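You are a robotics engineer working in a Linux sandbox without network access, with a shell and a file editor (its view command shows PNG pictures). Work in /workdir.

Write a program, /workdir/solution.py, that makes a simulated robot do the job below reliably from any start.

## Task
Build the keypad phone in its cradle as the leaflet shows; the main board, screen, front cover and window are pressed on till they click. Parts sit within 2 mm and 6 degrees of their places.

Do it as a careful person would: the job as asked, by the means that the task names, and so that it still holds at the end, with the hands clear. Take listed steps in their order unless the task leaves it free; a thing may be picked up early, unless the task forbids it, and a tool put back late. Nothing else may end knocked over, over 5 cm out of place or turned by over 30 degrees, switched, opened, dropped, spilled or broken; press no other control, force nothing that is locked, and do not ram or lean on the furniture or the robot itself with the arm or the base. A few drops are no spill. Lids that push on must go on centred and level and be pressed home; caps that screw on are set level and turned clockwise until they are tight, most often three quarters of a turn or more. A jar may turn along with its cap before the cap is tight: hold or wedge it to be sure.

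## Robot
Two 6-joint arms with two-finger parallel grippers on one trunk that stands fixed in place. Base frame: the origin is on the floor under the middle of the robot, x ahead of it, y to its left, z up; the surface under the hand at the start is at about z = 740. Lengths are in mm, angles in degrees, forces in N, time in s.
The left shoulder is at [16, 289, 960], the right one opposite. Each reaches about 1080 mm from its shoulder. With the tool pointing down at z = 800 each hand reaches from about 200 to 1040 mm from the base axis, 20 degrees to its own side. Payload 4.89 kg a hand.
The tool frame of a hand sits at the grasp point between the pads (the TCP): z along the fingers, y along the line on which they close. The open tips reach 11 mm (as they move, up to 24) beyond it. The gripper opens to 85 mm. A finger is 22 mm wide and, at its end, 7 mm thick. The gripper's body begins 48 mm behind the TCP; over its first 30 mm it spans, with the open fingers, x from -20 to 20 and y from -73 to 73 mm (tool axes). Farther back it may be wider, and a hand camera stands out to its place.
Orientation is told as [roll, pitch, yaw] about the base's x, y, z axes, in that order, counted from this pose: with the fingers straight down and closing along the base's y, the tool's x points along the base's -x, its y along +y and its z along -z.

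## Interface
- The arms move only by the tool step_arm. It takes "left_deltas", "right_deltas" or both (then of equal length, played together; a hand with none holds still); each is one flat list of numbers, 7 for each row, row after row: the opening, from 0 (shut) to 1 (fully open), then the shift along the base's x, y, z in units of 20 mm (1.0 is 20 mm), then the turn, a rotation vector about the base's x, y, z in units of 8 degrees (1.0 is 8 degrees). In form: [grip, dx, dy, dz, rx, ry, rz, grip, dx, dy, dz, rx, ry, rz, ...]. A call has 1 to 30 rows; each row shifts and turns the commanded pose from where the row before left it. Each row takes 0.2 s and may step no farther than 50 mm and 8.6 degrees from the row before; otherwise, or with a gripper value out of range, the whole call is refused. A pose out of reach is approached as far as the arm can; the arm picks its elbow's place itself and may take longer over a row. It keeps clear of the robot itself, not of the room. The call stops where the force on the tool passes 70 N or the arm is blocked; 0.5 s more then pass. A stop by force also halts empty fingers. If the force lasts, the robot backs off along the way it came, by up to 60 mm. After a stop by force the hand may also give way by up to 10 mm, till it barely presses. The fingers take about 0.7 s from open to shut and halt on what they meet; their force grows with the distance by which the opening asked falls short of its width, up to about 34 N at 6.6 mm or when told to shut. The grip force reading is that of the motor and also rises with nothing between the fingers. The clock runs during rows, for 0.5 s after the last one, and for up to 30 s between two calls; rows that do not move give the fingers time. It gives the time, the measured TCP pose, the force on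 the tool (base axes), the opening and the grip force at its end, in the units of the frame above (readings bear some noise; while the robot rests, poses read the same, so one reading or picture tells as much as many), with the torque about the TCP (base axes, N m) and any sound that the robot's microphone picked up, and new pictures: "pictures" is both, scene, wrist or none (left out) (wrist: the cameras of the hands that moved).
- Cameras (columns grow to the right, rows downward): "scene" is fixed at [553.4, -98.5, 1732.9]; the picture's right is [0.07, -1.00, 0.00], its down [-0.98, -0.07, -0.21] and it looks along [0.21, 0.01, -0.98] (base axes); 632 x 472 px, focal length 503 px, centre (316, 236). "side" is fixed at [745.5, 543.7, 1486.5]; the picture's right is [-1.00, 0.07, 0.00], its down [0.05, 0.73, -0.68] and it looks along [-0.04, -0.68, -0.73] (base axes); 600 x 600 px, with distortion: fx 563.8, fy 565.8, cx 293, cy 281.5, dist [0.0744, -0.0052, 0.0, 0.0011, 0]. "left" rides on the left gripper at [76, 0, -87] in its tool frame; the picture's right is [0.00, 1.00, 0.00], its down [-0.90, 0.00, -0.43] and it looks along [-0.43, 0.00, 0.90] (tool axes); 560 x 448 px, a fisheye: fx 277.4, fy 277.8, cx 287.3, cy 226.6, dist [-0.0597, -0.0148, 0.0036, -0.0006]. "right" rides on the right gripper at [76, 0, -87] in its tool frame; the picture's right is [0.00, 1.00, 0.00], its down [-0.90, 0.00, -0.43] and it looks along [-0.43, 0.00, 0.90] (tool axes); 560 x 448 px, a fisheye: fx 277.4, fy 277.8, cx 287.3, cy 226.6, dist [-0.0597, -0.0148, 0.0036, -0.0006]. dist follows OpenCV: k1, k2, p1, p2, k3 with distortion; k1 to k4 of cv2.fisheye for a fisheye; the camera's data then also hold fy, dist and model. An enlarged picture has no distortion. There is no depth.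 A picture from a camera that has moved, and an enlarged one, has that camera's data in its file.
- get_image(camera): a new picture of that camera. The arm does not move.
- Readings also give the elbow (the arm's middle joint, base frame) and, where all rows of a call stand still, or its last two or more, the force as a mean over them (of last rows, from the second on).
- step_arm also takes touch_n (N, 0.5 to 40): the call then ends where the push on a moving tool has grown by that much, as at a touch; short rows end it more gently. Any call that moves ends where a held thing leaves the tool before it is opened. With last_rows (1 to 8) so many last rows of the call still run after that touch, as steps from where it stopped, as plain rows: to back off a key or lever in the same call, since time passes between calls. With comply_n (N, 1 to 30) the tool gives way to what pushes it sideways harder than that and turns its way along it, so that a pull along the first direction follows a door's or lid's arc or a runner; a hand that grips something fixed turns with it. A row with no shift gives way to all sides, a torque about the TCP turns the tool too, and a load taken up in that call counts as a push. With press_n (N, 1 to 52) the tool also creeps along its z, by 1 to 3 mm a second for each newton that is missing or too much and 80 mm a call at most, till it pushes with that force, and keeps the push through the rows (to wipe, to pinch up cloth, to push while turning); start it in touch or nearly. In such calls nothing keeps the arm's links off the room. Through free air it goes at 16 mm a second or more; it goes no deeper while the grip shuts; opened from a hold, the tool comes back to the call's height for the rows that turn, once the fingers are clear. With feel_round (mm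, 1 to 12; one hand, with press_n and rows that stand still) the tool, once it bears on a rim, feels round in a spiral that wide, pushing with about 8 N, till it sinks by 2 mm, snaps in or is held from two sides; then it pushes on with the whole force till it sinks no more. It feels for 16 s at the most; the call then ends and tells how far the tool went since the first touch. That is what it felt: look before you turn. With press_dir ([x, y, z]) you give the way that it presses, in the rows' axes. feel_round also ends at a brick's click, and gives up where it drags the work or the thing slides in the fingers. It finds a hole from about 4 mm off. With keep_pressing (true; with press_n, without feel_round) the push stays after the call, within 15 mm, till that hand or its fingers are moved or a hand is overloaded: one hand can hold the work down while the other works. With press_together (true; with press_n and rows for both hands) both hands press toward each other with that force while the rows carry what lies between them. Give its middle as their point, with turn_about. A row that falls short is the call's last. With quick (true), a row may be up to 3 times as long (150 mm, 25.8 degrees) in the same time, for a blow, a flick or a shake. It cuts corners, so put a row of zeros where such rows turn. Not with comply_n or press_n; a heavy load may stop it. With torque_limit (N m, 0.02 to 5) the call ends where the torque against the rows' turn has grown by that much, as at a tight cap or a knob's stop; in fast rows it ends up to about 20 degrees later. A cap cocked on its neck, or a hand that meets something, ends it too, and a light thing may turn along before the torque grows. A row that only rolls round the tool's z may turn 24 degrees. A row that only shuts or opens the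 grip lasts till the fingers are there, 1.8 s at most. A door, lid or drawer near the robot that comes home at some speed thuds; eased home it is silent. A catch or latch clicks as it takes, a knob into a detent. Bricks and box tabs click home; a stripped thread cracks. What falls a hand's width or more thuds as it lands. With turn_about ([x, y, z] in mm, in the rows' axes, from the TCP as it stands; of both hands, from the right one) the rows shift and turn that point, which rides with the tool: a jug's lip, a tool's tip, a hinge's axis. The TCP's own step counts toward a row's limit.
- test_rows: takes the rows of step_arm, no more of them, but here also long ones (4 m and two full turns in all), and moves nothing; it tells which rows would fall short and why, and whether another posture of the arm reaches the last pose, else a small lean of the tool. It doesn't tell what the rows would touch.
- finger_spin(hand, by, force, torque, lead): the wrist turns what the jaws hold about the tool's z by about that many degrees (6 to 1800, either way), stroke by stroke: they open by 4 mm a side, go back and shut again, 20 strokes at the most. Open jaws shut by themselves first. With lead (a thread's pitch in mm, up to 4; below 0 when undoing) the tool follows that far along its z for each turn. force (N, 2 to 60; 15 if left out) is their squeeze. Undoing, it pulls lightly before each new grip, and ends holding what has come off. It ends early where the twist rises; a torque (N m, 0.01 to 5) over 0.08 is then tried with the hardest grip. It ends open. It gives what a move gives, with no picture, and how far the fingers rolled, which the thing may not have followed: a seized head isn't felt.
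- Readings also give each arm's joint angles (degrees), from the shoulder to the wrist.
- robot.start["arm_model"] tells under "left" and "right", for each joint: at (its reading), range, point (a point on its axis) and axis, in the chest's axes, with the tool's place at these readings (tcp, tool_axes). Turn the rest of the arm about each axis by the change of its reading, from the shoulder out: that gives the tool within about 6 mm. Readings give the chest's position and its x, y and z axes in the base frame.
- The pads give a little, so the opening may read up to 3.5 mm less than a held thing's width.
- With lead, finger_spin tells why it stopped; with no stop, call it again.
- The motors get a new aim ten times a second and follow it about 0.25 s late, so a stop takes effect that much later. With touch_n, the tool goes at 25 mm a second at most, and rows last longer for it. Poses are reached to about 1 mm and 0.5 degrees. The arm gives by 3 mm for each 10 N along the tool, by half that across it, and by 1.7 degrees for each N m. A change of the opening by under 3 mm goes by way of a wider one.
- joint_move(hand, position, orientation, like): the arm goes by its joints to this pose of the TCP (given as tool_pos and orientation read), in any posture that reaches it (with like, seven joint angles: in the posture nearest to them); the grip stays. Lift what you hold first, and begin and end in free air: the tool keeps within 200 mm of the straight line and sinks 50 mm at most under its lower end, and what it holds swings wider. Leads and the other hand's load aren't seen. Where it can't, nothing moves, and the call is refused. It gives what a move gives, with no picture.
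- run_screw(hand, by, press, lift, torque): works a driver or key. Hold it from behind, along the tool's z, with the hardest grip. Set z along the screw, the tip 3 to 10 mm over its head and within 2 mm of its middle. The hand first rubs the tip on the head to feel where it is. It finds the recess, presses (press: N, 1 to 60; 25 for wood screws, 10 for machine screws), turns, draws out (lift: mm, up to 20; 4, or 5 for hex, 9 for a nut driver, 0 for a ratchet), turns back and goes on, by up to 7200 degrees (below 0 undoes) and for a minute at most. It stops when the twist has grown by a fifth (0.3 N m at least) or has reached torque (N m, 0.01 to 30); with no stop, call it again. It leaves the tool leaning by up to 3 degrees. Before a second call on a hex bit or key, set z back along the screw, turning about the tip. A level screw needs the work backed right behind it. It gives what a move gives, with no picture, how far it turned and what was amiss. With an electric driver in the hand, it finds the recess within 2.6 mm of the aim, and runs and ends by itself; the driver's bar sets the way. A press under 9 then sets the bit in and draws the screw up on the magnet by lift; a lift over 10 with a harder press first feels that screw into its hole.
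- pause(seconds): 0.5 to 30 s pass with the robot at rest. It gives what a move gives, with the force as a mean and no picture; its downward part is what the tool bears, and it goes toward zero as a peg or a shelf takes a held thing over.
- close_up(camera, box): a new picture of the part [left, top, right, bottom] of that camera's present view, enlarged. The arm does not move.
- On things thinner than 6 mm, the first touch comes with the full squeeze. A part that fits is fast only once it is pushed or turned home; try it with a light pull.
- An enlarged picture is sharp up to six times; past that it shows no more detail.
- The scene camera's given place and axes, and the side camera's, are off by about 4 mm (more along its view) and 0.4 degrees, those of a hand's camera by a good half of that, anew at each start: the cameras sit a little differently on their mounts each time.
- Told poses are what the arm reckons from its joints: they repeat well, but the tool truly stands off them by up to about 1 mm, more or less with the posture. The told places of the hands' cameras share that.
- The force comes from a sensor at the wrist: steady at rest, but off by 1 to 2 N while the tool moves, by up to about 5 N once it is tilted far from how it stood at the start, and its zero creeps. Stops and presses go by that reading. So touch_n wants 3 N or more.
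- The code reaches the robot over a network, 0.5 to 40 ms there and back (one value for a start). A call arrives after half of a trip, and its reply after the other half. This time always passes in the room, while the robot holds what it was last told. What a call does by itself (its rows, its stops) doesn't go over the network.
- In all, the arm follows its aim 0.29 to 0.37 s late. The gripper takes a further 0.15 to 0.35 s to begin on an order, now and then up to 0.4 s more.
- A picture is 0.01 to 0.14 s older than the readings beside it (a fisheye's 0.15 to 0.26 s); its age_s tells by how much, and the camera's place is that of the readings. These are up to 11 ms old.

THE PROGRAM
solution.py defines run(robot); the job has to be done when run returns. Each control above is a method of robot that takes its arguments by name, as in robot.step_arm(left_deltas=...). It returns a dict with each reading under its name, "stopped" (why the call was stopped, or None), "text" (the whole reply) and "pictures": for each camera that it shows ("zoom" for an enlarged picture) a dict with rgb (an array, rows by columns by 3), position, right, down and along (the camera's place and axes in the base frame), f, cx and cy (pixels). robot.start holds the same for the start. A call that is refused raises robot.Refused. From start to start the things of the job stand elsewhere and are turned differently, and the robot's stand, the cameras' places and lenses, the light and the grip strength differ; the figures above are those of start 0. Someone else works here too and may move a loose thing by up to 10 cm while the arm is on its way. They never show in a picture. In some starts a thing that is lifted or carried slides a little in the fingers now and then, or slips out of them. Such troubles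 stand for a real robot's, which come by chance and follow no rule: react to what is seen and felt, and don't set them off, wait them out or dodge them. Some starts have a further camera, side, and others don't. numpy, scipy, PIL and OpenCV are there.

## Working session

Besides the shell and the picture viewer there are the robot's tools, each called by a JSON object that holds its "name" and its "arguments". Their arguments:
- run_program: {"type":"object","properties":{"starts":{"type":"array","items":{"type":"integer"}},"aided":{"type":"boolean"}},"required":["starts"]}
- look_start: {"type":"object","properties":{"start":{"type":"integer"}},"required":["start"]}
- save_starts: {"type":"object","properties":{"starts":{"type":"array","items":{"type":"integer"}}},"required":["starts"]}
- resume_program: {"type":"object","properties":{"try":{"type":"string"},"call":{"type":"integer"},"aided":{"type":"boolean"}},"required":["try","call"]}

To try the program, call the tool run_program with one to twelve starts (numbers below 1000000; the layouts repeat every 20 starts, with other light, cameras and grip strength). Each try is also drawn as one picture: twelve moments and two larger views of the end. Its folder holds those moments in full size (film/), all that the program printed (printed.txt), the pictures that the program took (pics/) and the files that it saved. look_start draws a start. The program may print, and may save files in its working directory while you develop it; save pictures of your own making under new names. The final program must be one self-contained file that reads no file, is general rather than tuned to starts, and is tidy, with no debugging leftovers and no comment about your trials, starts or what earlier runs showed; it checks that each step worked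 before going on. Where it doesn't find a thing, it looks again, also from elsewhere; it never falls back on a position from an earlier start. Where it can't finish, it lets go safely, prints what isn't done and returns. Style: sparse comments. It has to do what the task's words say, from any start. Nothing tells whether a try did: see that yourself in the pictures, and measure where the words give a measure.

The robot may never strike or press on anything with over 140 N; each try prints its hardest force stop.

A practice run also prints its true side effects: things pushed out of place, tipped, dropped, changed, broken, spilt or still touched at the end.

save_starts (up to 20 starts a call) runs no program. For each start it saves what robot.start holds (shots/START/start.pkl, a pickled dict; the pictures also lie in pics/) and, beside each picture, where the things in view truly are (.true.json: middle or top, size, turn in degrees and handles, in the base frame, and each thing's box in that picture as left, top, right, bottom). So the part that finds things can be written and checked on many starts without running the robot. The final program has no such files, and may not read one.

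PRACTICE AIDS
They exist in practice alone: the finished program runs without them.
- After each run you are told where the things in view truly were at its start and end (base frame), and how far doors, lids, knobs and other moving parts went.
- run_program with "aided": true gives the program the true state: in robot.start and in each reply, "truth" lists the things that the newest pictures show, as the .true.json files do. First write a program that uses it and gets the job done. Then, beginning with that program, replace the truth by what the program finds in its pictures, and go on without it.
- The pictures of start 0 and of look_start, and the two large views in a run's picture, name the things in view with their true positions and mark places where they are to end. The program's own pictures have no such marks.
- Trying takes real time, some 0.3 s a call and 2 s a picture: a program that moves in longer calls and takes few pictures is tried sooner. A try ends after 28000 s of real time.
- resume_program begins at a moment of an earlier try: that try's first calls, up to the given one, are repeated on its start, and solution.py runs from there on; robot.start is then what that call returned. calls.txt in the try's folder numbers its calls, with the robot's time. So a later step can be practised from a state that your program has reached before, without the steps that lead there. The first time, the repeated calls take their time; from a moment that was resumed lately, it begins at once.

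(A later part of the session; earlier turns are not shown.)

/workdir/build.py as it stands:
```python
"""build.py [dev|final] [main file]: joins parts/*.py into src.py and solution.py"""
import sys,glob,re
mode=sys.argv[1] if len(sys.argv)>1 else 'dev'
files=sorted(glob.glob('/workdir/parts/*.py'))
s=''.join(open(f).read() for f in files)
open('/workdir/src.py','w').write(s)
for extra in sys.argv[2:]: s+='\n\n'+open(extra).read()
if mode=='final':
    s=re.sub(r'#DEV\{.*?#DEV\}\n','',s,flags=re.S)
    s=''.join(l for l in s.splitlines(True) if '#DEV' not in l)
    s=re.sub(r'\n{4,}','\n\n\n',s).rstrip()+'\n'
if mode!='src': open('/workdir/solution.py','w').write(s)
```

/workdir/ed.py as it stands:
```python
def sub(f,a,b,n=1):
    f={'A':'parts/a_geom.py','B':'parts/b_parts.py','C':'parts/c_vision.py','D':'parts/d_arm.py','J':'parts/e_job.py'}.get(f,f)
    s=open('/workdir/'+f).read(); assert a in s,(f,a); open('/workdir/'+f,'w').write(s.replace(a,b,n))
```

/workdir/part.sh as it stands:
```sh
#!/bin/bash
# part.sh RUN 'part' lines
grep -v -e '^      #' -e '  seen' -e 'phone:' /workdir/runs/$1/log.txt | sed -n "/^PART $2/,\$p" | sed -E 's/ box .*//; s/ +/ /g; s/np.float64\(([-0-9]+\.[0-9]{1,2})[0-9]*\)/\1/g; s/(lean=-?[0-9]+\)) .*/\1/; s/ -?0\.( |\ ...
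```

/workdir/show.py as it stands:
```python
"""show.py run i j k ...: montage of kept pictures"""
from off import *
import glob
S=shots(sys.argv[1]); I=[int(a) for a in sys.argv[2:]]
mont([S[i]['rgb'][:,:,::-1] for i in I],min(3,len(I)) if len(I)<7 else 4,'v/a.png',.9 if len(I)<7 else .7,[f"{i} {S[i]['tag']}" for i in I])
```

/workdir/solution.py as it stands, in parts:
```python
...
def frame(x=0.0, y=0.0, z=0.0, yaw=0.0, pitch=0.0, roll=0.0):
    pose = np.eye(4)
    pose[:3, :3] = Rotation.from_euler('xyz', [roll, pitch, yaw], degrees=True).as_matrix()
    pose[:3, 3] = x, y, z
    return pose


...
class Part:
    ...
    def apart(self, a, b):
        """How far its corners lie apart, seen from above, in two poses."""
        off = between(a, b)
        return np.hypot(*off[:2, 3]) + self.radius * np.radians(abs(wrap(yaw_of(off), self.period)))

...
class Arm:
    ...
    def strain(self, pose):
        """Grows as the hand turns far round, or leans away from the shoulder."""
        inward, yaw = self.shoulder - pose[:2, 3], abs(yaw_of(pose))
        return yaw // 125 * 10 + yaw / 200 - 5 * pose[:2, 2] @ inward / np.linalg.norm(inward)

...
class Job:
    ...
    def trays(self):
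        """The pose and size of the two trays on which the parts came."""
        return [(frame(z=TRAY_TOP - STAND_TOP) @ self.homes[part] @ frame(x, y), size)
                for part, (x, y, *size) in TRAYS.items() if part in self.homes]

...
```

```bash
cd /workdir && cat t1.py | head -60; ./part.sh 062_start2009 'loudspeaker' 45 | cut -c1-120 | tail -32; python3 show.py 062_start2009 67 77 80
```

```text
from off import *
def job_of(run,name):
    s=pickle.load(open(f'runs/{run}/states.pkl','rb'))[name]; P={p.name:p for p in ORDER+[CRADLE]}
    j=Job.__new__(Job); j.places={P[k]:v for k,v in s['places'].items()}; j.homes={P[k]:v for k,v in s['homes'].items()}
    j.built=ORDER[:ORDER.index(P[name])]; j.phone=s['phone']; j.tried=[]; j.decoys=[]; 
    for p,v in j.places.items():
        if p not in (SHELL,COVER,CRADLE) and p not in j.homes: j.homes[p]=frame(*v[:2,3],751,yaw_of(v))
    for p in (SHELL,COVER): j.homes.pop(p,None)
    j.arms=[]
    for v in s['arms']:
        a=Arm.__new__(Arm); vars(a).update(v); j.arms.append(a)
    j.arm=j.arms[s['arm']]
    return j
src.log=lambda *a: print(*a)
def loc(run,i,part,last,tried=()):
    j=job_of(run,part.name); j.places[part]=last; j.arm=j.nearest_arm(last[:3,3]); j.tried=list(tried)
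    v=sview(shots(run)[i]); t=time.time()
    s,p,f=j.match_small(v,part) if part.small else recognise(v,part,lambda f: j.match_large(v,f))
    print(run,i,part.name,round(s,2),six(p),'' if f is part else f.size,round(time.time()-t,1),'s')
    j.places[part]=p; t=time.time(); [j.choose_grip(f) for _ in range(2)]; print('   ',round(time.time()-t,2),'s')
if __name__=='__main__':
    loc('039_start41',24,SHELL,frame(698.9,-78.9,749.7,-65.5))
    loc('039_start2',24,SHELL,frame(594.1,-46.9,749.5,-76.6))
    loc('039_start2',24,SHELL,frame(594.1,-46.9,749.5,-76.6,-4.2,15.5))
    loc('042_start12',134,BOARD,frame(736.6,103.6,745.6,-92.2,.6,17.9))
    loc('039_start41',85,TORCH,frame(741,-126.8,753.8,-90))
    loc('039_start2',122,LENS,frame(652.1,-77.6,747,172.7))
    loc('040_start7',3,SPEAKER,frame(689,25,743,-90))
    loc('042_start5',148,EARPIECE,frame(647.7,91,743.7,-155))
    loc('042_start5',151,EARPIECE,frame(540,-140,740,-97))
    loc('042_start10',82,TORCH,frame(698.9,75.1,750.6,-172))
    loc('042_start10',136,MIC,frame(682.7,189.6,744.9,-90))
    loc('042_start10',170,EARPIECE,frame(689.7,236.6,747.2,-135))
    loc('042_start2',88,TORCH,frame(636.5,-46.7,756.1,-94))
    loc('042_start10',208,NUMBER_KEYS,frame(682.2,.9,745.5,86.1))
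    loc('043_start14',96,BOARD,frame(688.1,113.7,747.8,-90.2,-1,18.9))
    loc('043_start5',68,SPEAKER,frame(679.9,31.1,751.5,-90))
    loc('043_start2',69,MOTOR,frame(626.9,-82.4,754.7,-105.9))
    loc('043_start2',49,MOTOR,frame(619.74,183.89,751.36,70.88))
 locate loudspeaker 0.38 [682.06 252.74 744.53 -0.5 0 -0. ] moved [ 7.94 -4.93 -2.03 76.5 ] (18.1, 18.1, 4.7) <78>
 seek loudspeaker 0.77 [683.07 254.09 747.41 -77. 0 0. ] 2
 not felt <79>
 grip [ 0 0. 18.1 1.3 9. 0 0. ] costs [0. 0.7 0.7 0.7] usual 0.0 <80>
 open fingers 0.21 [ -0.01 0.11 -25.47 -0.2 -0.1 0.1 ] 
TROUBLE the loudspeaker is not between the fingers
PART loudspeaker <81>
 locate loudspeaker 0.33 [681.72 252.88 744.51 -1. 0 -0. ] moved [-0.14 -0.34 -0.02 89. ] (18.1, 18.1, 4.7) <82>
 seek loudspeaker 0.77 [682.8 253.64 747.48 -90.5 0 0. ] 2
 not felt <83>
 grip [30. -3.75 18.1 -0.6 6. 0 0. ] costs [1.38 1.38 1.38 1.38] usual 13.53 <84>
 open fingers 0.25 [ 3.88 0.03 -23.59 -29.7 -0.1 -0.17] 
TROUBLE the loudspeaker is not between the fingers
PART loudspeaker <85>
 locate loudspeaker 0.34 [682.09 252.97 744.54 -1. 0 -0. ] moved [-0.09 0.37 0.02 89. ] (18.1, 18.1, 4.7) <86>
 seek loudspeaker 0.77 [682.86 253.76 747.16 -90.5 0 0. ] 2
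 not felt <87>
 grip [ 60. 3.75 18.1 -0.6 6. -32. 0 ] costs [1.52 1.52 1.52 1.6 ] usual 2.1 <88>
 open fingers 0.17 [-13.38 -0.34 -22.14 -64.19 15.36 -28.19] 
TROUBLE the loudspeaker is not between the fingers
PART loudspeaker <89>
 locate loudspeaker 0.39 [681.91 253.16 744.5 -1. 0 -0. ] moved [-0.19 -0.18 -0.03 89. ] (18.1, 18.1, 4.7) <90>
 seek loudspeaker 0.78 [683. 253.87 747.37 -90.5 0 0. ] 2
 not felt <91>
 grip [90. -7.5 18.1 -0.6 6. 0 0. ] costs [2.05 2.05 2.05 2.05] usual 14.06 <92>
 open fingers 0.15 [ 7.43 1.19 -23.72 -89.7 0.1 -0.2 ] 
TROUBLE the loudspeaker is not between the fingers
PART loudspeaker <93>
 locate loudspeaker 0.4 [681.89 252.92 744.53 -0.5 0 -0. ] moved [ 0.23 -0.02 0.03 89.5 ] (18.1, 18.1, 4.7) <94> <95> <9
 seek loudspeaker 0.66 [681.04 253.75 747.02 -90.5 0 -0. ] 10
 not felt <103>
 grip [150. -3.75 18.1 0.59 6. 32. 0 ] costs [2.21 2.34 2.45 2.52] usual 14.48 <104>
```

View /workdir/v/a.png

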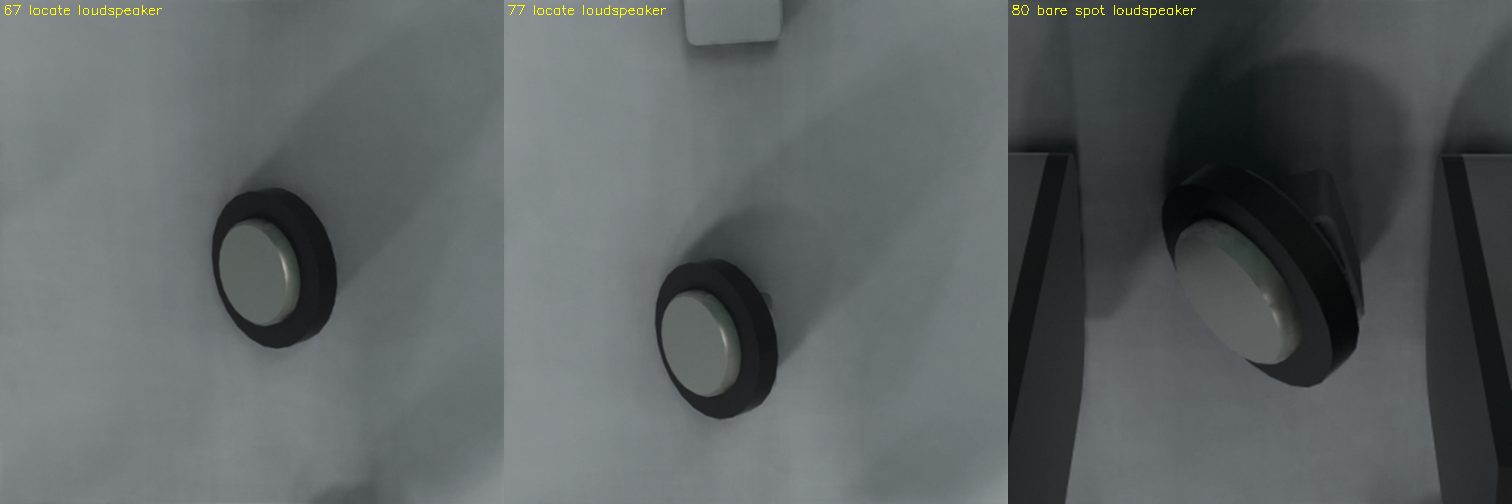

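```bash
cd /workdir && cat redo.py resume.py; grep -n "share < (0.45" -B4 -A3 parts/e_job.py; grep -n "def set_down" -A4 parts/e_job.py; grep -n -E "^PART loud|^TROUBLE|DROP|drop" runs/062_start2009/log.txt | sed -n 1,14p | cut -c1-120
```

```text
"""redo.py RUN_startN 'part' [n more parts]: resumes right after that part's test drop"""
import sys,re,pickle,base64,subprocess
run,name=sys.argv[1:3]; L=open(f'/workdir/runs/{run}/log.txt').read().split('\n')
k=[i for i,l in enumerate(L) if l.startswith('  LET GO') and name in l][0]
j=max(i for i in range(k) if L[i].startswith('      #')); call=int(re.match(r' *#(\d+)',L[j])[1])
p=[i for i,l in enumerate(L) if l.startswith('PART') and name in l][0]
pic=int([re.search(r'picture (\d+)',l)[1] for l in L[p:] if '[picture' in l][0])
m=pickle.load(open(f'/workdir/runs/{run}/shots.pkl','rb'))[pic]
open('/workdir/x_body.txt','w').write('''m = pickle.loads(base64.b64decode(%r)); m['rgb'] = cv2.imdecode(m['png'], 1)
if part.small: job.before = View(m, m['hand'], m['w'], m['mount'])
log('PART', part.name); log('  LET GO', part.name)
job.places[part] = frame(*job.arm.measured[:2], 765, yaw_of(job.places[CRADLE]))
job.arm.back_off(15); job.seek(part); job.persist(job.fit_in, part); job.built.append(part)
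for arm in job.arms: arm.sounds = ''
job.assemble(ORDER[k + 1:k + 1 + %s])
'''%(base64.b64encode(pickle.dumps(m)),sys.argv[3] if len(sys.argv)>3 else 0))
subprocess.run(['python3','resume.py',run,name,'1',str(call),'x_body.txt'])
"""resume.py RUN 'part name' [n parts] [call] [body file]: builds a solution.py that goes on from that try's state"""
import sys,glob,pickle,base64,subprocess,textwrap
d=glob.glob('/workdir/runs/%s*'%sys.argv[1])[0]
S=pickle.load(open(d+'/states.pkl','rb')); name=[k for k in S if sys.argv[2] in k][0]; s=S[name]
n=int(sys.argv[3]) if len(sys.argv)>3 else 99
mid=len(sys.argv)>4 and int(sys.argv[4])
if mid: s['call']=mid
body=open(sys.argv[5]).read() if len(sys.argv)>5 else 'job.assemble(ORDER[k:k + %d])'%n
open('/workdir/x_tmp.py','w').write('''
def run(robot):
    import base64
    s = pickle.loads(base64.b64decode(%r))
    P = {p.name: p for p in ORDER + [CRADLE]}
    job = Job.__new__(Job)
    job.arms = []
    CALLS[0] = s['call']
    for v, lens in zip(s['arms'], s['lens']):
        a = Arm.__new__(Arm); vars(a).update(v); a.robot = robot; a.lens = dict(lens, rgb=np.zeros((448, 560, 3))); a.reply = robot.start; a.sounds = ''; a.carry = 770
        job.arms.append(a)
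    job.arm = job.arms[s['arm']]
    job.places = {P[k]: v for k, v in s['places'].items()}
    job.phone = s.get('phone', np.eye(4)); job.before = None
    job.tried = []; job.lost = None; job.decoys = []; job.clearing = frame(); job.homes = {P[k]: v for k, v in s.get('homes', {}).items()}
    for p, v in job.places.items():
        if p not in (SHELL, COVER, CRADLE) and p not in job.homes: job.homes[p] = frame(*v[:2, 3], 751, yaw_of(v))
    for p in (SHELL, COVER): job.homes.pop(p, None)
    part = P[%r]; k = ORDER.index(part); job.built = ORDER[:k]
    if %r:
        reply = robot.pause(seconds=0.5); CALLS[0] += 1
        for a in job.arms:
            a.read(reply); a.aim = a.measured.copy(); a.opening = a.width; a.parked = a.measured[2] > 950
        job.arm = min(job.arms, key=lambda a: a.measured[2])
    try:
%s
    except Trouble as t:
        print(t)
    finally:
        dump()
    for arm in job.arms:
        arm.park()
'''%(base64.b64encode(pickle.dumps(s)),name,bool(mid),textwrap.indent(body,' '*8)))
subprocess.run(['python3','build.py','dev','x_tmp.py'])
print(d.split('/')[-1],'call',s['call'],name)
421-        pose, share = fit(arm.look(part.surround(pose, 4)), part.edges, pose, part.flat)
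422-        upright = grip.pose @ np.linalg.inv(grip._replace(roll=0).pose)
423-        held = between(arm.pose, pose @ upright)
424-        log('  open fingers', round(share, 2), numbers(held), 'grounded' * grounded)  #DEV
425:        if share < (0.45 if part.small else 0.2):
426-            raise Trouble(f'the {part.name} is not between the fingers')
427-        arm.set_opening(max(width - (5 if grounded else 3.5), 0.2))
428-        if not arm.gripping or not -(3.5 if grip.lean else 2) < arm.width - width < 2:
445:    def set_down(self, part, pose):
446-        arm = self.arm
447-        pose = min((pose, pose @ frame(yaw=180)), key=lambda pose: arm.strain(pose @ np.linalg.inv(arm.held)))
448-        arm.travel(raised(pose, 7) @ np.linalg.inv(arm.held))
449-        arm.lower(7.5)
96:TROUBLE test drop
161:TROUBLE test drop
227:TROUBLE test drop
272:PART loudspeaker
294:TROUBLE test drop
315:PART loudspeaker
338:TROUBLE the loudspeaker was not where it had been
340:PART loudspeaker
356:TROUBLE the loudspeaker is not between the fingers
358:PART loudspeaker
373:TROUBLE the loudspeaker is not between the fingers
375:PART loudspeaker
392:TROUBLE the loudspeaker is not between the fingers
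394:PART loudspeaker
```

```bash
cd /workdir && python3 - <<'E'
from ed import sub
sub('J', """        flats = self.trays() + [(home, np.multiply(other.size[:2], 0.7)) for other, home in self.homes.items()]
""", """        flats = self.trays() + [(home, np.multiply(other.size[:2], 0.7)) for other, home in self.homes.items()
                                if other != part or part.apart(home, self.places[part]) > 2]
""")
sub('J', """        if share < (0.45 if part.small else 0.2):
""", """        attempts = max(1, sum(isinstance(old, Grip) for old in self.tried))  # one that leans never fits well
        if share < (0.45 / min(attempts, 3) if part.small else 0.2):
""")
sub('J', """        pose = min((pose, pose @ frame(yaw=180)), key=lambda pose: arm.strain(pose @ np.linalg.inv(arm.held)))
""", """        hand, turned = (arm.strain(pose @ frame(yaw=half) @ np.linalg.inv(arm.held)) for half in (0, 180))
        pose = pose @ frame(yaw=180 * (turned < hand - 0.2))
""")
E
sed -i "s/job.tried = \[\]; job.lost = None;/job.tried = []; job.lifted = set(ORDER[:ORDER.index(P[%r]) + 1]); job.lost = None;/; s/base64.b64encode(pickle.dumps(s)),name,bool(mid)/base64.b64encode(pickle.dumps(s)),name,name,bool(mid)/" resume.py && python3 redo.py 062_start2009 loudspeaker && python3 -c "import solution" && grep -n "job.lifted" solution.py | cut -c1-150
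```

```text
062_start2009 call 203 loudspeaker
1493:    job.tried = []; job.lifted = set(ORDER[:ORDER.index(P['loudspeaker']) + 1]); job.lost = None; job.decoys = []; job.clearing = frame(); job.ho
```

{"name": "resume_program", "arguments": {"try": "062_start2009", "call": 203, "aided": true}}

```text
start 2009: the program ran to its end; ended at 557 s after 79 calls; force stops 0; side effects: none; picture: runs/066_start2009/film.png
truly, at the start (base frame, mm): back shell middle [650.0, 3.0, 745.0], turned -102.0 degrees; slim battery middle [744.0, 271.0, 754.0], turned -73.0 degrees; round loudspeaker middle [676.0, 290.0, 754.0], turned -73.0 degrees; vibration motor middle [687.0, 254.0, 754.0], turned -73.0 degrees; square camera middle [698.0, 215.0, 754.0], turned -73.0 degrees; torch lamp middle [628.0, 276.0, 754.0], turned -73.0 degrees; earpiece middle [639.0, 239.0, 753.0], turned -73.0 degrees; microphone middle [651.0, 201.0, 753.0], turned -73.0 degrees; number keypad middle [730.0, -168.0, 754.0], turned -92.0 degrees; call keypad middle [803.0, -248.0, 754.0], turned -92.0 degrees; main board middle [579.0, 221.0, 752.0], turned -73.0 degrees; small screen middle [805.0, -178.0, 753.0], turned -92.0 degrees; front cover middle [647.0, -202.0, 749.0], turned -92.0 degrees; screen window middle [728.0, -236.0, 752.0], turned -92.0 degrees; small parts board middle [660.0, 246.0, 745.0], turned -73.0 degrees; fascia parts board middle [719.0, -204.0, 745.0], turned -92.0 degrees
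truly, at the end (base frame, mm): back shell middle [740.0, 10.0, 757.0], turned -90.0 degrees; slim battery middle [740.0, 32.0, 756.0], turned -90.0 degrees; round loudspeaker middle [732.0, -9.0, 756.0], turned -76.0 degrees; vibration motor middle [753.0, -9.0, 756.0], turned -89.0 degrees; square camera middle [698.0, 215.0, 754.0], turned -73.0 degrees; torch lamp middle [628.0, 275.0, 754.0], turned -73.0 degrees; earpiece middle [639.0, 239.0, 753.0], turned -73.0 degrees; microphone middle [651.0, 201.0, 753.0], turned -73.0 degrees; number keypad middle [730.0, -168.0, 754.0], turned -92.0 degrees; call keypad middle [803.0, -248.0, 754.0], turned -92.0 degrees; main board middle [579.0, 221.0, 752.0], turned -73.0 degrees; small screen middle [805.0, -178.0, 753.0], turned -92.0 degrees; front cover middle [647.0, -202.0, 749.0], turned -92.0 degrees; screen window middle [728.0, -236.0, 752.0], turned -92.0 degrees; button cap middle [638.0, 465.0, 756.0], turned -90.0 degrees; charging board middle [705.0, 497.0, 758.0], turned -90.0 degrees
Trouble: the loudspeaker is not between the fingers.
Trouble: the fingers missed the loudspeaker.
```

```bash
cd /workdir && cp -r parts parts_066 && python3 build.py final && python3 -c "import solution" && awk 'length>120' solution.py; grep -n -i "DEV\|pickle\|open(\|truth\|log(" solution.py; diff solution_064.py solution.py; cp solution.py solution_067.py
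```

```text
1089c1089,1090
<         flats = self.trays() + [(home, np.multiply(other.size[:2], 0.7)) for other, home in self.homes.items()]
---
>         flats = self.trays() + [(home, np.multiply(other.size[:2], 0.7)) for other, home in self.homes.items()
>                                 if other != part or part.apart(home, self.places[part]) > 2]
1136c1137,1138
<         if share < (0.45 if part.small else 0.2):
---
>         attempts = max(1, sum(isinstance(old, Grip) for old in self.tried))  # one that leans never fits well
>         if share < (0.45 / min(attempts, 3) if part.small else 0.2):
1158c1160,1161
<         pose = min((pose, pose @ frame(yaw=180)), key=lambda pose: arm.strain(pose @ np.linalg.inv(arm.held)))
---
>         hand, turned = (arm.strain(pose @ frame(yaw=half) @ np.linalg.inv(arm.held)) for half in (0, 180))
>         pose = pose @ frame(yaw=180 * (turned < hand - 0.2))
```

{"name": "run_program", "arguments": {"starts": [102,103,104,105,107,109,111,112,115,117,118,120]}}

```text
start 102: the program ran to its end; ended at 936 s after 470 calls; force stops 0; side effects: none; picture: runs/067_start102/film.png
truly, at the start (base frame, mm): back shell middle [542.0, -49.0, 745.0], turned -49.0 degrees; slim battery middle [677.0, 163.0, 754.0], turned -109.0 degrees; round loudspeaker middle [633.0, 219.0, 754.0], turned -109.0 degrees; vibration motor middle [621.0, 183.0, 754.0], turned -109.0 degrees; square camera middle [607.0, 145.0, 754.0], turned -109.0 degrees; torch lamp middle [586.0, 235.0, 754.0], turned -109.0 degrees; earpiece middle [573.0, 200.0, 753.0], turned -109.0 degrees; microphone middle [560.0, 162.0, 753.0], turned -109.0 degrees; number keypad middle [617.0, -205.0, 754.0], turned -88.0 degrees; call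 keypad middle [694.0, -281.0, 754.0], turned -88.0 degrees; main board middle [514.0, 220.0, 752.0], turned -109.0 degrees; small screen middle [692.0, -211.0, 753.0], turned -88.0 degrees; front cover middle [506.0, -259.0, 749.0], turned -150.0 degrees; screen window middle [618.0, -273.0, 752.0], turned -88.0 degrees; fascia parts board middle [608.0, -242.0, 745.0], turned -88.0 degrees; small parts board middle [594.0, 192.0, 745.0], turned -109.0 degrees
truly, at the end (base frame, mm): back shell middle [640.0, -40.0, 757.0], turned -90.0 degrees; slim battery middle [641.0, -17.0, 756.0], turned -90.0 degrees; round loudspeaker middle [632.0, -58.0, 756.0], turned -90.0 degrees; vibration motor middle [654.0, -59.0, 756.0], turned -90.0 degrees; square camera middle [640.0, -78.0, 756.0], turned -90.0 degrees; torch lamp middle [640.0, -90.0, 756.0], turned -90.0 degrees; earpiece middle [641.0, -92.0, 762.0], turned -90.0 degrees; microphone middle [636.0, 12.0, 762.0], turned -90.0 degrees; number keypad middle [641.0, -8.0, 764.0], turned -90.0 degrees; call keypad middle [641.0, -32.0, 764.0], turned -90.0 degrees; main board middle [640.0, -40.0, 761.0], turned -90.0 degrees; small screen middle [640.0, -64.0, 762.0], turned -90.0 degrees; front cover middle [640.0, -40.0, 762.0], turned -90.0 degrees; screen window middle [640.0, -65.0, 767.0], turned -91.0 degrees; button cap middle [538.0, 415.0, 756.0], turned -90.0 degrees; charging board middle [605.0, 447.0, 758.0], turned -90.0 degrees
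Trouble: stopped in row 9 (right hand): the held thing left the tool.
The phone is built.

start 103: the program ran to its end; ended at 846 s after 438 calls; force stops 0; side effects: none; picture: runs/067_start103/film.png
truly, at the start (base frame, mm): back shell middle [584.0, 42.0, 745.0], turned -39.0 degrees; slim battery middle [723.0, 245.0, 754.0], turned -97.0 degrees; round loudspeaker middle [669.0, 290.0, 754.0], turned -97.0 degrees; vibration motor middle [664.0, 252.0, 754.0], turned -97.0 degrees; square camera middle [659.0, 212.0, 754.0], turned -97.0 degrees; torch lamp middle [619.0, 296.0, 754.0], turned -97.0 degrees; earpiece middle [614.0, 258.0, 753.0], turned -97.0 degrees; number keypad middle [668.0, -177.0, 754.0], turned -106.0 degrees; call keypad middle [719.0, -273.0, 754.0], turned -106.0 degrees; main board middle [552.0, 266.0, 752.0], turned -97.0 degrees; small screen middle [738.0, -206.0, 753.0], turned -106.0 degrees; front cover middle [579.0, -189.0, 749.0], turned -106.0 degrees; screen window middle [649.0, -243.0, 752.0], turned -106.0 degrees; fascia parts board middle [649.0, -209.0, 745.0], turned -106.0 degrees; small parts board middle [636.0, 255.0, 745.0], turned -97.0 degrees; button cap middle [588.0, 465.0, 756.0], turned -90.0 degrees
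truly, at the end (base frame, mm): back shell middle [690.0, 10.0, 757.0], turned -90.0 degrees; slim battery middle [690.0, 32.0, 756.0], turned -90.0 degrees; round loudspeaker middle [683.0, -9.0, 756.0], turned -89.0 degrees; square camera middle [691.0, -29.0, 756.0], turned -90.0 degrees; number keypad middle [690.0, 42.0, 764.0], turned -90.0 degrees; call keypad middle [690.0, 18.0, 764.0], turned -90.0 degrees; main board middle [690.0, 10.0, 761.0], turned -90.0 degrees; small screen middle [690.0, -14.0, 762.0], turned -90.0 degrees; front cover middle [690.0, 10.0, 762.0], turned -90.0 degrees; screen window middle [690.0, -15.0, 767.0], turned -92.0 degrees; button cap middle [588.0, 465.0, 756.0], turned -90.0 degrees; charging board middle [655.0, 497.0, 758.0], turned -90.0 degrees; charge display middle [655.0, 435.0, 754.0], turned -90.0 degrees; fittings board middle [660.0, 465.0, 745.0], turned -90.0 degrees; power bank lid middle [570.0, 690.0, 747.0], turned -90.0 degrees; port plate middle [730.0, 465.0, 753.0], turned -90.0 degrees
The phone is built.

start 104: the program ran to its end; ended at 804 s after 432 calls; force stops 0; side effects: none; picture: runs/067_start104/film.png
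truly, at the start (base frame, mm): back shell middle [551.0, 46.0, 745.0], turned 172.0 degrees; slim battery middle [711.0, 273.0, 754.0], turned -70.0 degrees; round loudspeaker middle [642.0, 289.0, 754.0], turned -70.0 degrees; vibration motor middle [655.0, 253.0, 754.0], turned -70.0 degrees; square camera middle [668.0, 215.0, 754.0], turned -70.0 degrees; torch lamp middle [595.0, 272.0, 754.0], turned -70.0 degrees; earpiece middle [608.0, 236.0, 753.0], turned -70.0 degrees; microphone middle [621.0, 198.0, 753.0], turned -70.0 degrees; number keypad middle [677.0, -199.0, 754.0], turned -119.0 degrees; call keypad middle [705.0, -303.0, 754.0], turned -119.0 degrees; main board middle [548.0, 215.0, 752.0], turned -70.0 degrees; small screen middle [739.0, -242.0, 753.0], turned -119.0 degrees; front cover middle [588.0, -191.0, 749.0], turned -119.0 degrees; screen window middle [644.0, -258.0, 752.0], turned -119.0 degrees; fascia parts board middle [651.0, -225.0, 745.0], turned -119.0 degrees; small parts board middle [628.0, 243.0, 745.0], turned -70.0 degrees
truly, at the end (base frame, mm): back shell middle [690.0, 10.0, 757.0], turned -90.0 degrees; slim battery middle [690.0, 32.0, 756.0], turned -90.0 degrees; round loudspeaker middle [682.0, -9.0, 756.0], turned -90.0 degrees; vibration motor middle [703.0, -9.0, 756.0], turned -90.0 degrees; square camera middle [690.0, -28.0, 756.0], turned -91.0 degrees; torch lamp middle [690.0, -41.0, 756.0], turned -92.0 degrees; earpiece middle [690.0, -42.0, 762.0], turned -89.0 degrees; microphone middle [685.0, 62.0, 762.0], turned -90.0 degrees; number keypad middle [690.0, 41.0, 764.0], turned -90.0 degrees; call keypad middle [689.0, 18.0, 764.0], turned -90.0 degrees; main board middle [690.0, 10.0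, 761.0], turned -90.0 degrees; small screen middle [690.0, -14.0, 762.0], turned -90.0 degrees; front cover middle [690.0, 10.0, 762.0], turned -90.0 degrees; screen window middle [690.0, -16.0, 767.0], turned -90.0 degrees; button cap middle [588.0, 465.0, 756.0], turned -90.0 degrees; charging board middle [655.0, 497.0, 758.0], turned -90.0 degrees
The phone is built.

start 105: the program ran to its end; ended at 1009 s after 518 calls; force stops 0; side effects: none; picture: runs/067_start105/film.png
truly, at the start (base frame, mm): back shell middle [528.0, -116.0, 745.0], turned -150.0 degrees; slim battery middle [732.0, 214.0, 754.0], turned -81.0 degrees; round loudspeaker middle [667.0, 243.0, 754.0], turned -81.0 degrees; vibration motor middle [673.0, 205.0, 754.0], turned -81.0 degrees; square camera middle [679.0, 166.0, 754.0], turned -81.0 degrees; torch lamp middle [618.0, 235.0, 754.0], turned -81.0 degrees; earpiece middle [624.0, 198.0, 753.0], turned -81.0 degrees; microphone middle [629.0, 158.0, 753.0], turned -81.0 degrees; number keypad middle [681.0, -250.0, 754.0], turned -91.0 degrees; call keypad middle [754.0, -330.0, 754.0], turned -91.0 degrees; main board middle [561.0, 189.0, 752.0], turned -81.0 degrees; small screen middle [756.0, -260.0, 753.0], turned -91.0 degrees; front cover middle [598.0, -284.0, 749.0], turned -91.0 degrees; screen window middle [679.0, -318.0, 752.0], turned -91.0 degrees; small parts board middle [645.0, 201.0, 745.0], turned -81.0 degrees; fascia parts board middle [670.0, -286.0, 745.0], turned -91.0 degrees
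truly, at the end (base frame, mm): back shell middle [690.0, -40.0, 757.0], turned -90.0 degrees; slim battery middle [690.0, -18.0, 756.0], turned -90.0 degrees; round loudspeaker middle [682.0, -58.0, 756.0], turned -90.0 degrees; vibration motor middle [703.0, -59.0, 756.0], turned -90.0 degrees; square camera middle [690.0, -78.0, 756.0], turned -90.0 degrees; torch lamp middle [691.0, -90.0, 756.0], turned -90.0 degrees; earpiece middle [691.0, -92.0, 762.0], turned -88.0 degrees; microphone middle [686.0, 12.0, 762.0], turned 90.0 degrees; number keypad middle [690.0, -8.0, 764.0], turned -90.0 degrees; call keypad middle [690.0, -32.0, 764.0], turned -90.0 degrees; main board middle [690.0, -40.0, 761.0], turned -90.0 degrees; small screen middle [690.0, -64.0, 762.0], turned -90.0 degrees; front cover middle [690.0, -40.0, 762.0], turned -90.0 degrees; screen window middle [690.0, -65.0, 767.0], turned -89.0 degrees; button cap middle [588.0, 415.0, 756.0], turned -90.0 degrees; power bank lid middle [570.0, 640.0, 747.0], turned -90.0 degrees
Trouble: stopped in row 7 (right hand): the held thing left the tool.
Trouble: stopped in row 10 (left hand): the held thing left the tool.
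Trouble: the fingers missed the microphone.
The phone is built.

start 107: the program ran to its end; ended at 843 s after 428 calls; force stops 0; side effects: none; picture: runs/067_start107/film.png
truly, at the start (base frame, mm): back shell middle [618.0, -103.0, 745.0], turned 129.0 degrees; slim battery middle [739.0, 119.0, 754.0], turned -82.0 degrees; round loudspeaker middle [674.0, 148.0, 754.0], turned -82.0 degrees; vibration motor middle [679.0, 111.0, 754.0], turned -82.0 degrees; square camera middle [685.0, 71.0, 754.0], turned -82.0 degrees; torch lamp middle [625.0, 141.0, 754.0], turned -82.0 degrees; earpiece middle [630.0, 104.0, 753.0], turned -82.0 degrees; microphone middle [635.0, 64.0, 753.0], turned -82.0 degrees; number keypad middle [744.0, -293.0, 754.0], turned -108.0 degrees; call keypad middle [791.0, -391.0, 754.0], turned -108.0 degrees; main board middle [567.0, 95.0, 752.0], turned -82.0 degrees; small screen middle [813.0, -325.0, 753.0], turned -108.0 degrees; front cover middle [655.0, -302.0, 749.0], turned -108.0 degrees; screen window middle [723.0, -358.0, 752.0], turned -108.0 degrees; small parts board middle [652.0, 107.0, 745.0], turned -82.0 degrees; button cap middle [638.0, 365.0, 756.0], turned -90.0 degrees
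truly, at the end (base frame, mm): back shell middle [740.0, -90.0, 757.0], turned -90.0 degrees; slim battery middle [741.0, -68.0, 756.0], turned -90.0 degrees; round loudspeaker middle [733.0, -109.0, 756.0], turned -89.0 degrees; vibration motor middle [754.0, -109.0, 756.0], turned -90.0 degrees; square camera middle [741.0, -129.0, 756.0], turned -90.0 degrees; torch lamp middle [740.0, -141.0, 756.0], turned -90.0 degrees; earpiece middle [741.0, -142.0, 762.0], turned -89.0 degrees; microphone middle [737.0, -38.0, 762.0], turned -90.0 degrees; number keypad middle [741.0, -58.0, 764.0], turned -90.0 degrees; call keypad middle [740.0, -83.0, 764.0], turned -90.0 degrees; main board middle [740.0, -90.0, 761.0], turned -90.0 degrees; small screen middle [741.0, -114.0, 762.0], turned -90.0 degrees; front cover middle [740.0, -90.0, 762.0], turned -90.0 degrees; screen window middle [741.0, -115.0, 767.0], turned -90.0 degrees; power bank lid middle [620.0, 590.0, 747.0], turned -90.0 degrees; button cap middle [638.0, 365.0, 756.0], turned -90.0 degrees
The phone is built.

start 109: the program ran to its end; ended at 806 s after 425 calls; force stops 0; side effects: none; picture: runs/067_start109/film.png
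truly, at the start (base frame, mm): back shell middle [650.0, 3.0, 745.0], turned -102.0 degrees; slim battery middle [744.0, 271.0, 754.0], turned -73.0 degrees; round loudspeaker middle [676.0, 290.0, 754.0], turned -73.0 degrees; vibration motor middle [687.0, 254.0, 754.0], turned -73.0 degrees; square camera middle [698.0, 215.0, 754.0], turned -73.0 degrees; torch lamp middle [628.0, 276.0, 754.0], turned -73.0 degrees; earpiece middle [639.0, 239.0, 753.0], turned -73.0 degrees; microphone middle [651.0, 201.0, 753.0], turned -73.0 degrees; number keypad middle [730.0, -168.0, 754.0], turned -92.0 degrees; call keypad middle [803.0, -248.0, 754.0], turned -92.0 degrees; main board middle [579.0, 221.0, 752.0], turned -73.0 degrees; small screen middle [805.0, -178.0, 753.0], turned -92.0 degrees; front cover middle [647.0, -202.0, 749.0], turned -92.0 degrees; screen window middle [728.0, -236.0, 752.0], turned -92.0 degrees; small parts board middle [660.0, 246.0, 745.0], turned -73.0 degrees; button cap middle [638.0, 465.0, 756.0], turned -90.0 degrees
truly, at the end (base frame, mm): back shell middle [740.0, 10.0, 757.0], turned -90.0 degrees; slim battery middle [740.0, 32.0, 756.0], turned -90.0 degrees; round loudspeaker middle [732.0, -9.0, 756.0], turned -88.0 degrees; vibration motor middle [753.0, -10.0, 756.0], turned -90.0 degrees; square camera middle [740.0, -29.0, 756.0], turned -90.0 degrees; torch lamp middle [739.0, -41.0, 756.0], turned -90.0 degrees; earpiece middle [739.0, -43.0, 762.0], turned -90.0 degrees; microphone middle [735.0, 62.0, 762.0], turned -90.0 degrees; number keypad middle [740.0, 41.0, 764.0], turned -90.0 degrees; call keypad middle [740.0, 17.0, 764.0], turned -89.0 degrees; main board middle [740.0, 9.0, 761.0], turned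 -90.0 degrees; small screen middle [740.0, -14.0, 762.0], turned -90.0 degrees; front cover middle [740.0, 10.0, 762.0], turned -90.0 degrees; screen window middle [740.0, -16.0, 767.0], turned -92.0 degrees; button cap middle [638.0, 465.0, 756.0], turned -90.0 degrees; charging board middle [705.0, 497.0, 758.0], turned -90.0 degrees
The phone is built.

start 111: the program ran to its end; ended at 812 s after 429 calls; force stops 0; side effects: none; picture: runs/067_start111/film.png
truly, at the start (base frame, mm): back shell middle [777.0, 119.0, 745.0], turned -89.0 degrees; slim battery middle [702.0, 326.0, 754.0], turned -74.0 degrees; round loudspeaker middle [634.0, 345.0, 754.0], turned -74.0 degrees; vibration motor middle [645.0, 309.0, 754.0], turned -74.0 degrees; square camera middle [656.0, 271.0, 754.0], turned -74.0 degrees; torch lamp middle [586.0, 331.0, 754.0], turned -74.0 degrees; earpiece middle [597.0, 295.0, 753.0], turned -74.0 degrees; microphone middle [608.0, 257.0, 753.0], turned -74.0 degrees; number keypad middle [670.0, -123.0, 754.0], turned -96.0 degrees; call keypad middle [737.0, -208.0, 754.0], turned -96.0 degrees; main board middle [536.0, 277.0, 752.0], turned -74.0 degrees; small screen middle [744.0, -139.0, 753.0], turned -96.0 degrees; front cover middle [552.0, -161.0, 749.0], turned -136.0 degrees; screen window middle [663.0, -191.0, 752.0], turned -96.0 degrees; small parts board middle [618.0, 301.0, 745.0], turned -74.0 degrees; fascia parts board middle [656.0, -158.0, 745.0], turned -96.0 degrees
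truly, at the end (base frame, mm): back shell middle [690.0, 60.0, 757.0], turned -90.0 degrees; slim battery middle [690.0, 82.0, 756.0], turned -90.0 degrees; round loudspeaker middle [682.0, 41.0, 756.0], turned -91.0 degrees; vibration motor middle [703.0, 41.0, 756.0], turned -90.0 degrees; square camera middle [690.0, 22.0, 756.0], turned -90.0 degrees; torch lamp middle [690.0, 9.0, 756.0], turned -90.0 degrees; earpiece middle [690.0, 8.0, 762.0], turned -90.0 degrees; microphone middle [687.0, 112.0, 762.0], turned -90.0 degrees; number keypad middle [691.0, 91.0, 764.0], turned -90.0 degrees; call keypad middle [690.0, 67.0, 764.0], turned -90.0 degrees; main board middle [690.0, 60.0, 761.0], turned -90.0 degrees; small screen middle [690.0, 36.0, 762.0], turned -90.0 degrees; front cover middle [690.0, 60.0, 762.0], turned -90.0 degrees; screen window middle [690.0, 34.0, 767.0], turned -89.0 degrees; button cap middle [588.0, 515.0, 756.0], turned -90.0 degrees; charge display middle [655.0, 485.0, 754.0], turned -90.0 degrees
The phone is built.

start 112: the program ran to its end; ended at 845 s after 448 calls; force stops 0; side effects: none; picture: runs/067_start112/film.png
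truly, at the start (base frame, mm): back shell middle [885.0, 53.0, 745.0], turned -135.0 degrees; slim battery middle [780.0, 253.0, 754.0], turned -88.0 degrees; round loudspeaker middle [718.0, 288.0, 754.0], turned -88.0 degrees; vibration motor middle [720.0, 250.0, 754.0], turned -88.0 degrees; square camera middle [722.0, 210.0, 754.0], turned -88.0 degrees; torch lamp middle [668.0, 286.0, 754.0], turned -88.0 degrees; earpiece middle [670.0, 248.0, 753.0], turned -88.0 degrees; microphone middle [672.0, 208.0, 753.0], turned -88.0 degrees; number keypad middle [839.0, -106.0, 754.0], turned -83.0 degrees; call keypad middle [922.0, -175.0, 754.0], turned -83.0 degrees; main board middle [607.0, 245.0, 752.0], turned -88.0 degrees; small screen middle [914.0, -105.0, 753.0], turned -83.0 degrees; front cover middle [761.0, -151.0, 749.0], turned -83.0 degrees; screen window middle [847.0, -173.0, 752.0], turned -83.0 degrees; charge display middle [755.0, 485.0, 754.0], turned -90.0 degrees; button cap middle [688.0, 515.0, 756.0], turned -90.0 degrees
truly, at the end (base frame, mm): back shell middle [790.0, 60.0, 757.0], turned -90.0 degrees; slim battery middle [790.0, 82.0, 756.0], turned -90.0 degrees; round loudspeaker middle [782.0, 41.0, 756.0], turned -90.0 degrees; vibration motor middle [803.0, 41.0, 756.0], turned -90.0 degrees; square camera middle [790.0, 22.0, 756.0], turned -90.0 degrees; torch lamp middle [790.0, 9.0, 756.0], turned -90.0 degrees; earpiece middle [789.0, 8.0, 762.0], turned -92.0 degrees; microphone middle [786.0, 113.0, 762.0], turned -91.0 degrees; number keypad middle [790.0, 92.0, 764.0], turned -90.0 degrees; call keypad middle [790.0, 68.0, 764.0], turned -90.0 degrees; main board middle [790.0, 60.0, 761.0], turned -90.0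 degrees; small screen middle [790.0, 36.0, 762.0], turned -90.0 degrees; front cover middle [790.0, 60.0, 762.0], turned -90.0 degrees; screen window middle [790.0, 35.0, 767.0], turned -91.0 degrees; button cap middle [688.0, 515.0, 756.0], turned -90.0 degrees; charge display middle [755.0, 485.0, 754.0], turned -90.0 degrees
The phone is built.

start 115: the program ran to its end; ended at 957 s after 502 calls; force stops 0; side effects: none; picture: runs/067_start115/film.png
truly, at the start (base frame, mm): back shell middle [572.0, 61.0, 745.0], turned 44.0 degrees; slim battery middle [777.0, 229.0, 754.0], turned -107.0 degrees; round loudspeaker middle [731.0, 283.0, 754.0], turned -107.0 degrees; vibration motor middle [719.0, 246.0, 754.0], turned -107.0 degrees; square camera middle [708.0, 208.0, 754.0], turned -107.0 degrees; torch lamp middle [683.0, 297.0, 754.0], turned -107.0 degrees; earpiece middle [672.0, 261.0, 753.0], turned -107.0 degrees; microphone middle [660.0, 223.0, 753.0], turned -107.0 degrees; number keypad middle [646.0, -95.0, 754.0], turned -92.0 degrees; call keypad middle [718.0, -176.0, 754.0], turned -92.0 degrees; main board middle [611.0, 280.0, 752.0], turned -107.0 degrees; small screen middle [720.0, -106.0, 753.0], turned -92.0 degrees; front cover middle [562.0, -128.0, 749.0], turned -92.0 degrees; screen window middle [643.0, -163.0, 752.0], turned -92.0 degrees; fascia parts board middle [634.0, -131.0, 745.0], turned -92.0 degrees; small parts board middle [693.0, 255.0, 745.0], turned -107.0 degrees
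truly, at the end (base frame, mm): back shell middle [691.0, 59.0, 757.0], turned -90.0 degrees; slim battery middle [691.0, 82.0, 756.0], turned -90.0 degrees; round loudspeaker middle [683.0, 40.0, 756.0], turned -90.0 degrees; vibration motor middle [704.0, 40.0, 756.0], turned -90.0 degrees; square camera middle [691.0, 21.0, 756.0], turned -90.0 degrees; torch lamp middle [691.0, 9.0, 756.0], turned -90.0 degrees; earpiece middle [691.0, 8.0, 762.0], turned -90.0 degrees; microphone middle [686.0, 112.0, 762.0], turned -90.0 degrees; number keypad middle [691.0, 91.0, 764.0], turned -90.0 degrees; call keypad middle [690.0, 67.0, 764.0], turned -91.0 degrees; main board middle [691.0, 59.0, 761.0], turned -90.0 degrees; small screen middle [690.0, 35.0, 762.0], turned -90.0 degrees; front cover middle [691.0, 59.0, 762.0], turned -90.0 degrees; screen window middle [691.0, 34.0, 767.0], turned -89.0 degrees; button cap middle [588.0, 515.0, 756.0], turned -90.0 degrees; charge display middle [655.0, 485.0, 754.0], turned -90.0 degrees
Trouble: stopped in row 5 (left hand): the held thing left the tool.
Trouble: the front cover is not between the fingers.
Trouble: the front cover was not where it had been.
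The phone is built.

start 117: the program ran to its end; ended at 847 s after 434 calls; force stops 0; side effects: none; picture: runs/067_start117/film.png
truly, at the start (base frame, mm): back shell middle [915.0, 119.0, 745.0], turned 87.0 degrees; slim battery middle [760.0, 339.0, 754.0], turned -77.0 degrees; round loudspeaker middle [694.0, 363.0, 754.0], turned -77.0 degrees; vibration motor middle [702.0, 326.0, 754.0], turned -77.0 degrees; square camera middle [711.0, 287.0, 754.0], turned -77.0 degrees; torch lamp middle [645.0, 352.0, 754.0], turned -77.0 degrees; earpiece middle [653.0, 315.0, 753.0], turned -77.0 degrees; microphone middle [662.0, 276.0, 753.0], turned -77.0 degrees; number keypad middle [731.0, -91.0, 754.0], turned -110.0 degrees; call keypad middle [774.0, -190.0, 754.0], turned -110.0 degrees; main board middle [592.0, 301.0, 752.0], turned -77.0 degrees; small screen middle [798.0, -124.0, 753.0], turned -110.0 degrees; front cover middle [609.0, -109.0, 749.0], turned -4.0 degrees; screen window middle [707.0, -155.0, 752.0], turned -110.0 degrees; small parts board middle [675.0, 320.0, 745.0], turned -77.0 degrees; fascia parts board middle [709.0, -122.0, 745.0], turned -110.0 degrees
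truly, at the end (base frame, mm): back shell middle [740.0, 110.0, 757.0], turned -90.0 degrees; slim battery middle [739.0, 132.0, 756.0], turned -90.0 degrees; round loudspeaker middle [731.0, 91.0, 756.0], turned -88.0 degrees; vibration motor middle [753.0, 91.0, 756.0], turned -90.0 degrees; square camera middle [739.0, 72.0, 756.0], turned -90.0 degrees; torch lamp middle [740.0, 60.0, 756.0], turned -90.0 degrees; earpiece middle [740.0, 58.0, 762.0], turned -89.0 degrees; microphone middle [736.0, 162.0, 762.0], turned -89.0 degrees; number keypad middle [740.0, 142.0, 764.0], turned -90.0 degrees; call keypad middle [740.0, 118.0, 764.0], turned -90.0 degrees; main board middle [740.0, 110.0, 761.0], turned -90.0 degrees; small screen middle [740.0, 86.0, 762.0], turned -89.0 degrees; front cover middle [740.0, 110.0, 762.0], turned -90.0 degrees; screen window middle [740.0, 85.0, 767.0], turned -90.0 degrees; button cap middle [638.0, 565.0, 756.0], turned -90.0 degrees; charge display middle [705.0, 535.0, 754.0], turned -90.0 degrees
The phone is built.

start 118: the program ran to its end; ended at 869 s after 451 calls; force stops 0; side effects: none; picture: runs/067_start118/film.png
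truly, at the start (base frame, mm): back shell middle [661.0, 88.0, 745.0], turned 115.0 degrees; slim battery middle [848.0, 269.0, 754.0], turned -84.0 degrees; round loudspeaker middle [784.0, 300.0, 754.0], turned -84.0 degrees; vibration motor middle [788.0, 262.0, 754.0], turned -84.0 degrees; square camera middle [792.0, 222.0, 754.0], turned -84.0 degrees; torch lamp middle [734.0, 294.0, 754.0], turned -84.0 degrees; earpiece middle [738.0, 256.0, 753.0], turned -84.0 degrees; microphone middle [743.0, 217.0, 753.0], turned -84.0 degrees; number keypad middle [767.0, -192.0, 754.0], turned -101.0 degrees; call keypad middle [825.0, -283.0, 754.0], turned -101.0 degrees; main board middle [676.0, 249.0, 752.0], turned -84.0 degrees; small screen middle [839.0, -214.0, 753.0], turned -101.0 degrees; front cover middle [643.0, -204.0, 749.0], turned -54.0 degrees; screen window middle [753.0, -258.0, 752.0], turned -101.0 degrees; fascia parts board middle [750.0, -225.0, 745.0], turned -101.0 degrees; charge display middle [755.0, 435.0, 754.0], turned -90.0 degrees
truly, at the end (base frame, mm): back shell middle [790.0, 10.0, 757.0], turned -90.0 degrees; slim battery middle [790.0, 32.0, 756.0], turned -90.0 degrees; round loudspeaker middle [782.0, -8.0, 756.0], turned -91.0 degrees; vibration motor middle [803.0, -8.0, 756.0], turned -90.0 degrees; square camera middle [790.0, -28.0, 756.0], turned -89.0 degrees; torch lamp middle [790.0, -40.0, 756.0], turned -88.0 degrees; earpiece middle [790.0, -42.0, 762.0], turned -90.0 degrees; microphone middle [786.0, 62.0, 762.0], turned -89.0 degrees; number keypad middle [790.0, 42.0, 764.0], turned -90.0 degrees; call keypad middle [790.0, 18.0, 764.0], turned -90.0 degrees; main board middle [790.0, 10.0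, 761.0], turned -90.0 degrees; small screen middle [790.0, -14.0, 762.0], turned -90.0 degrees; front cover middle [790.0, 10.0, 762.0], turned -90.0 degrees; screen window middle [790.0, -15.0, 767.0], turned -90.0 degrees; button cap middle [688.0, 465.0, 756.0], turned -90.0 degrees; charge display middle [755.0, 435.0, 754.0], turned -90.0 degrees
The phone is built.

start 120: the program ran to its end; ended at 844 s after 441 calls; force stops 0; side effects: none; picture: runs/067_start120/film.png
truly, at the start (base frame, mm): back shell middle [677.0, -52.0, 745.0], turned 163.0 degrees; slim battery middle [809.0, 106.0, 754.0], turned -114.0 degrees; round loudspeaker middle [770.0, 166.0, 754.0], turned -114.0 degrees; vibration motor middle [754.0, 131.0, 754.0], turned -114.0 degrees; square camera middle [738.0, 95.0, 754.0], turned -114.0 degrees; torch lamp middle [724.0, 186.0, 754.0], turned -114.0 degrees; earpiece middle [709.0, 152.0, 753.0], turned -114.0 degrees; microphone middle [692.0, 115.0, 753.0], turned -114.0 degrees; number keypad middle [775.0, -223.0, 754.0], turned -102.0 degrees; call keypad middle [833.0, -314.0, 754.0], turned -102.0 degrees; main board middle [651.0, 178.0, 752.0], turned -114.0 degrees; small screen middle [847.0, -246.0, 753.0], turned -102.0 degrees; front cover middle [645.0, -252.0, 749.0], turned 16.0 degrees; screen window middle [761.0, -289.0, 752.0], turned -102.0 degrees; fascia parts board middle [758.0, -256.0, 745.0], turned -102.0 degrees; small parts board middle [729.0, 143.0, 745.0], turned -114.0 degrees
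truly, at the end (base frame, mm): back shell middle [790.0, -90.0, 757.0], turned -90.0 degrees; slim battery middle [790.0, -68.0, 756.0], turned -90.0 degrees; round loudspeaker middle [782.0, -109.0, 756.0], turned -90.0 degrees; vibration motor middle [804.0, -109.0, 756.0], turned -90.0 degrees; square camera middle [790.0, -128.0, 756.0], turned -90.0 degrees; torch lamp middle [790.0, -141.0, 756.0], turned -89.0 degrees; earpiece middle [790.0, -142.0, 762.0], turned -89.0 degrees; microphone middle [786.0, -38.0, 762.0], turned -90.0 degrees; number keypad middle [790.0, -58.0, 764.0], turned -90.0 degrees; call keypad middle [790.0, -82.0, 764.0], turned -90.0 degrees; main board middle [790.0, -90.0, 761.0], turned -90.0 degrees; small screen middle [790.0, -114.0, 762.0], turned -89.0 degrees; front cover middle [790.0, -90.0, 762.0], turned -90.0 degrees; screen window middle [790.0, -115.0, 767.0], turned -90.0 degrees; power bank lid middle [670.0, 590.0, 747.0], turned -90.0 degrees; button cap middle [688.0, 365.0, 756.0], turned -90.0 degrees
The phone is built.
```

```bash
cd /workdir && python3 - <<'E'
import cv2,glob,numpy as np
def m(run,sel,cols=10,size=(160,128)):
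    fs=sorted(glob.glob(f'runs/{run}/pics/*.png'))[sel]
    ims=[]
    for f in fs:
        im=cv2.resize(cv2.imread(f),size,interpolation=cv2.INTER_AREA); cv2.putText(im,f.split('/')[-1][:3],(3,12),0,.4,(0,255,255),1); ims.append(im)
    ims+= [np.zeros_like(ims[0])]*(-len(ims)%cols)
    return np.vstack([np.hstack(ims[i:i+cols]) for i in range(0,len(ims),cols)])
cv2.imwrite('v/a.png',np.vstack([m('067_start103',slice(-60,None)),m('067_start105',slice(-60,-30))]))
E
```

```text
(no output)
```

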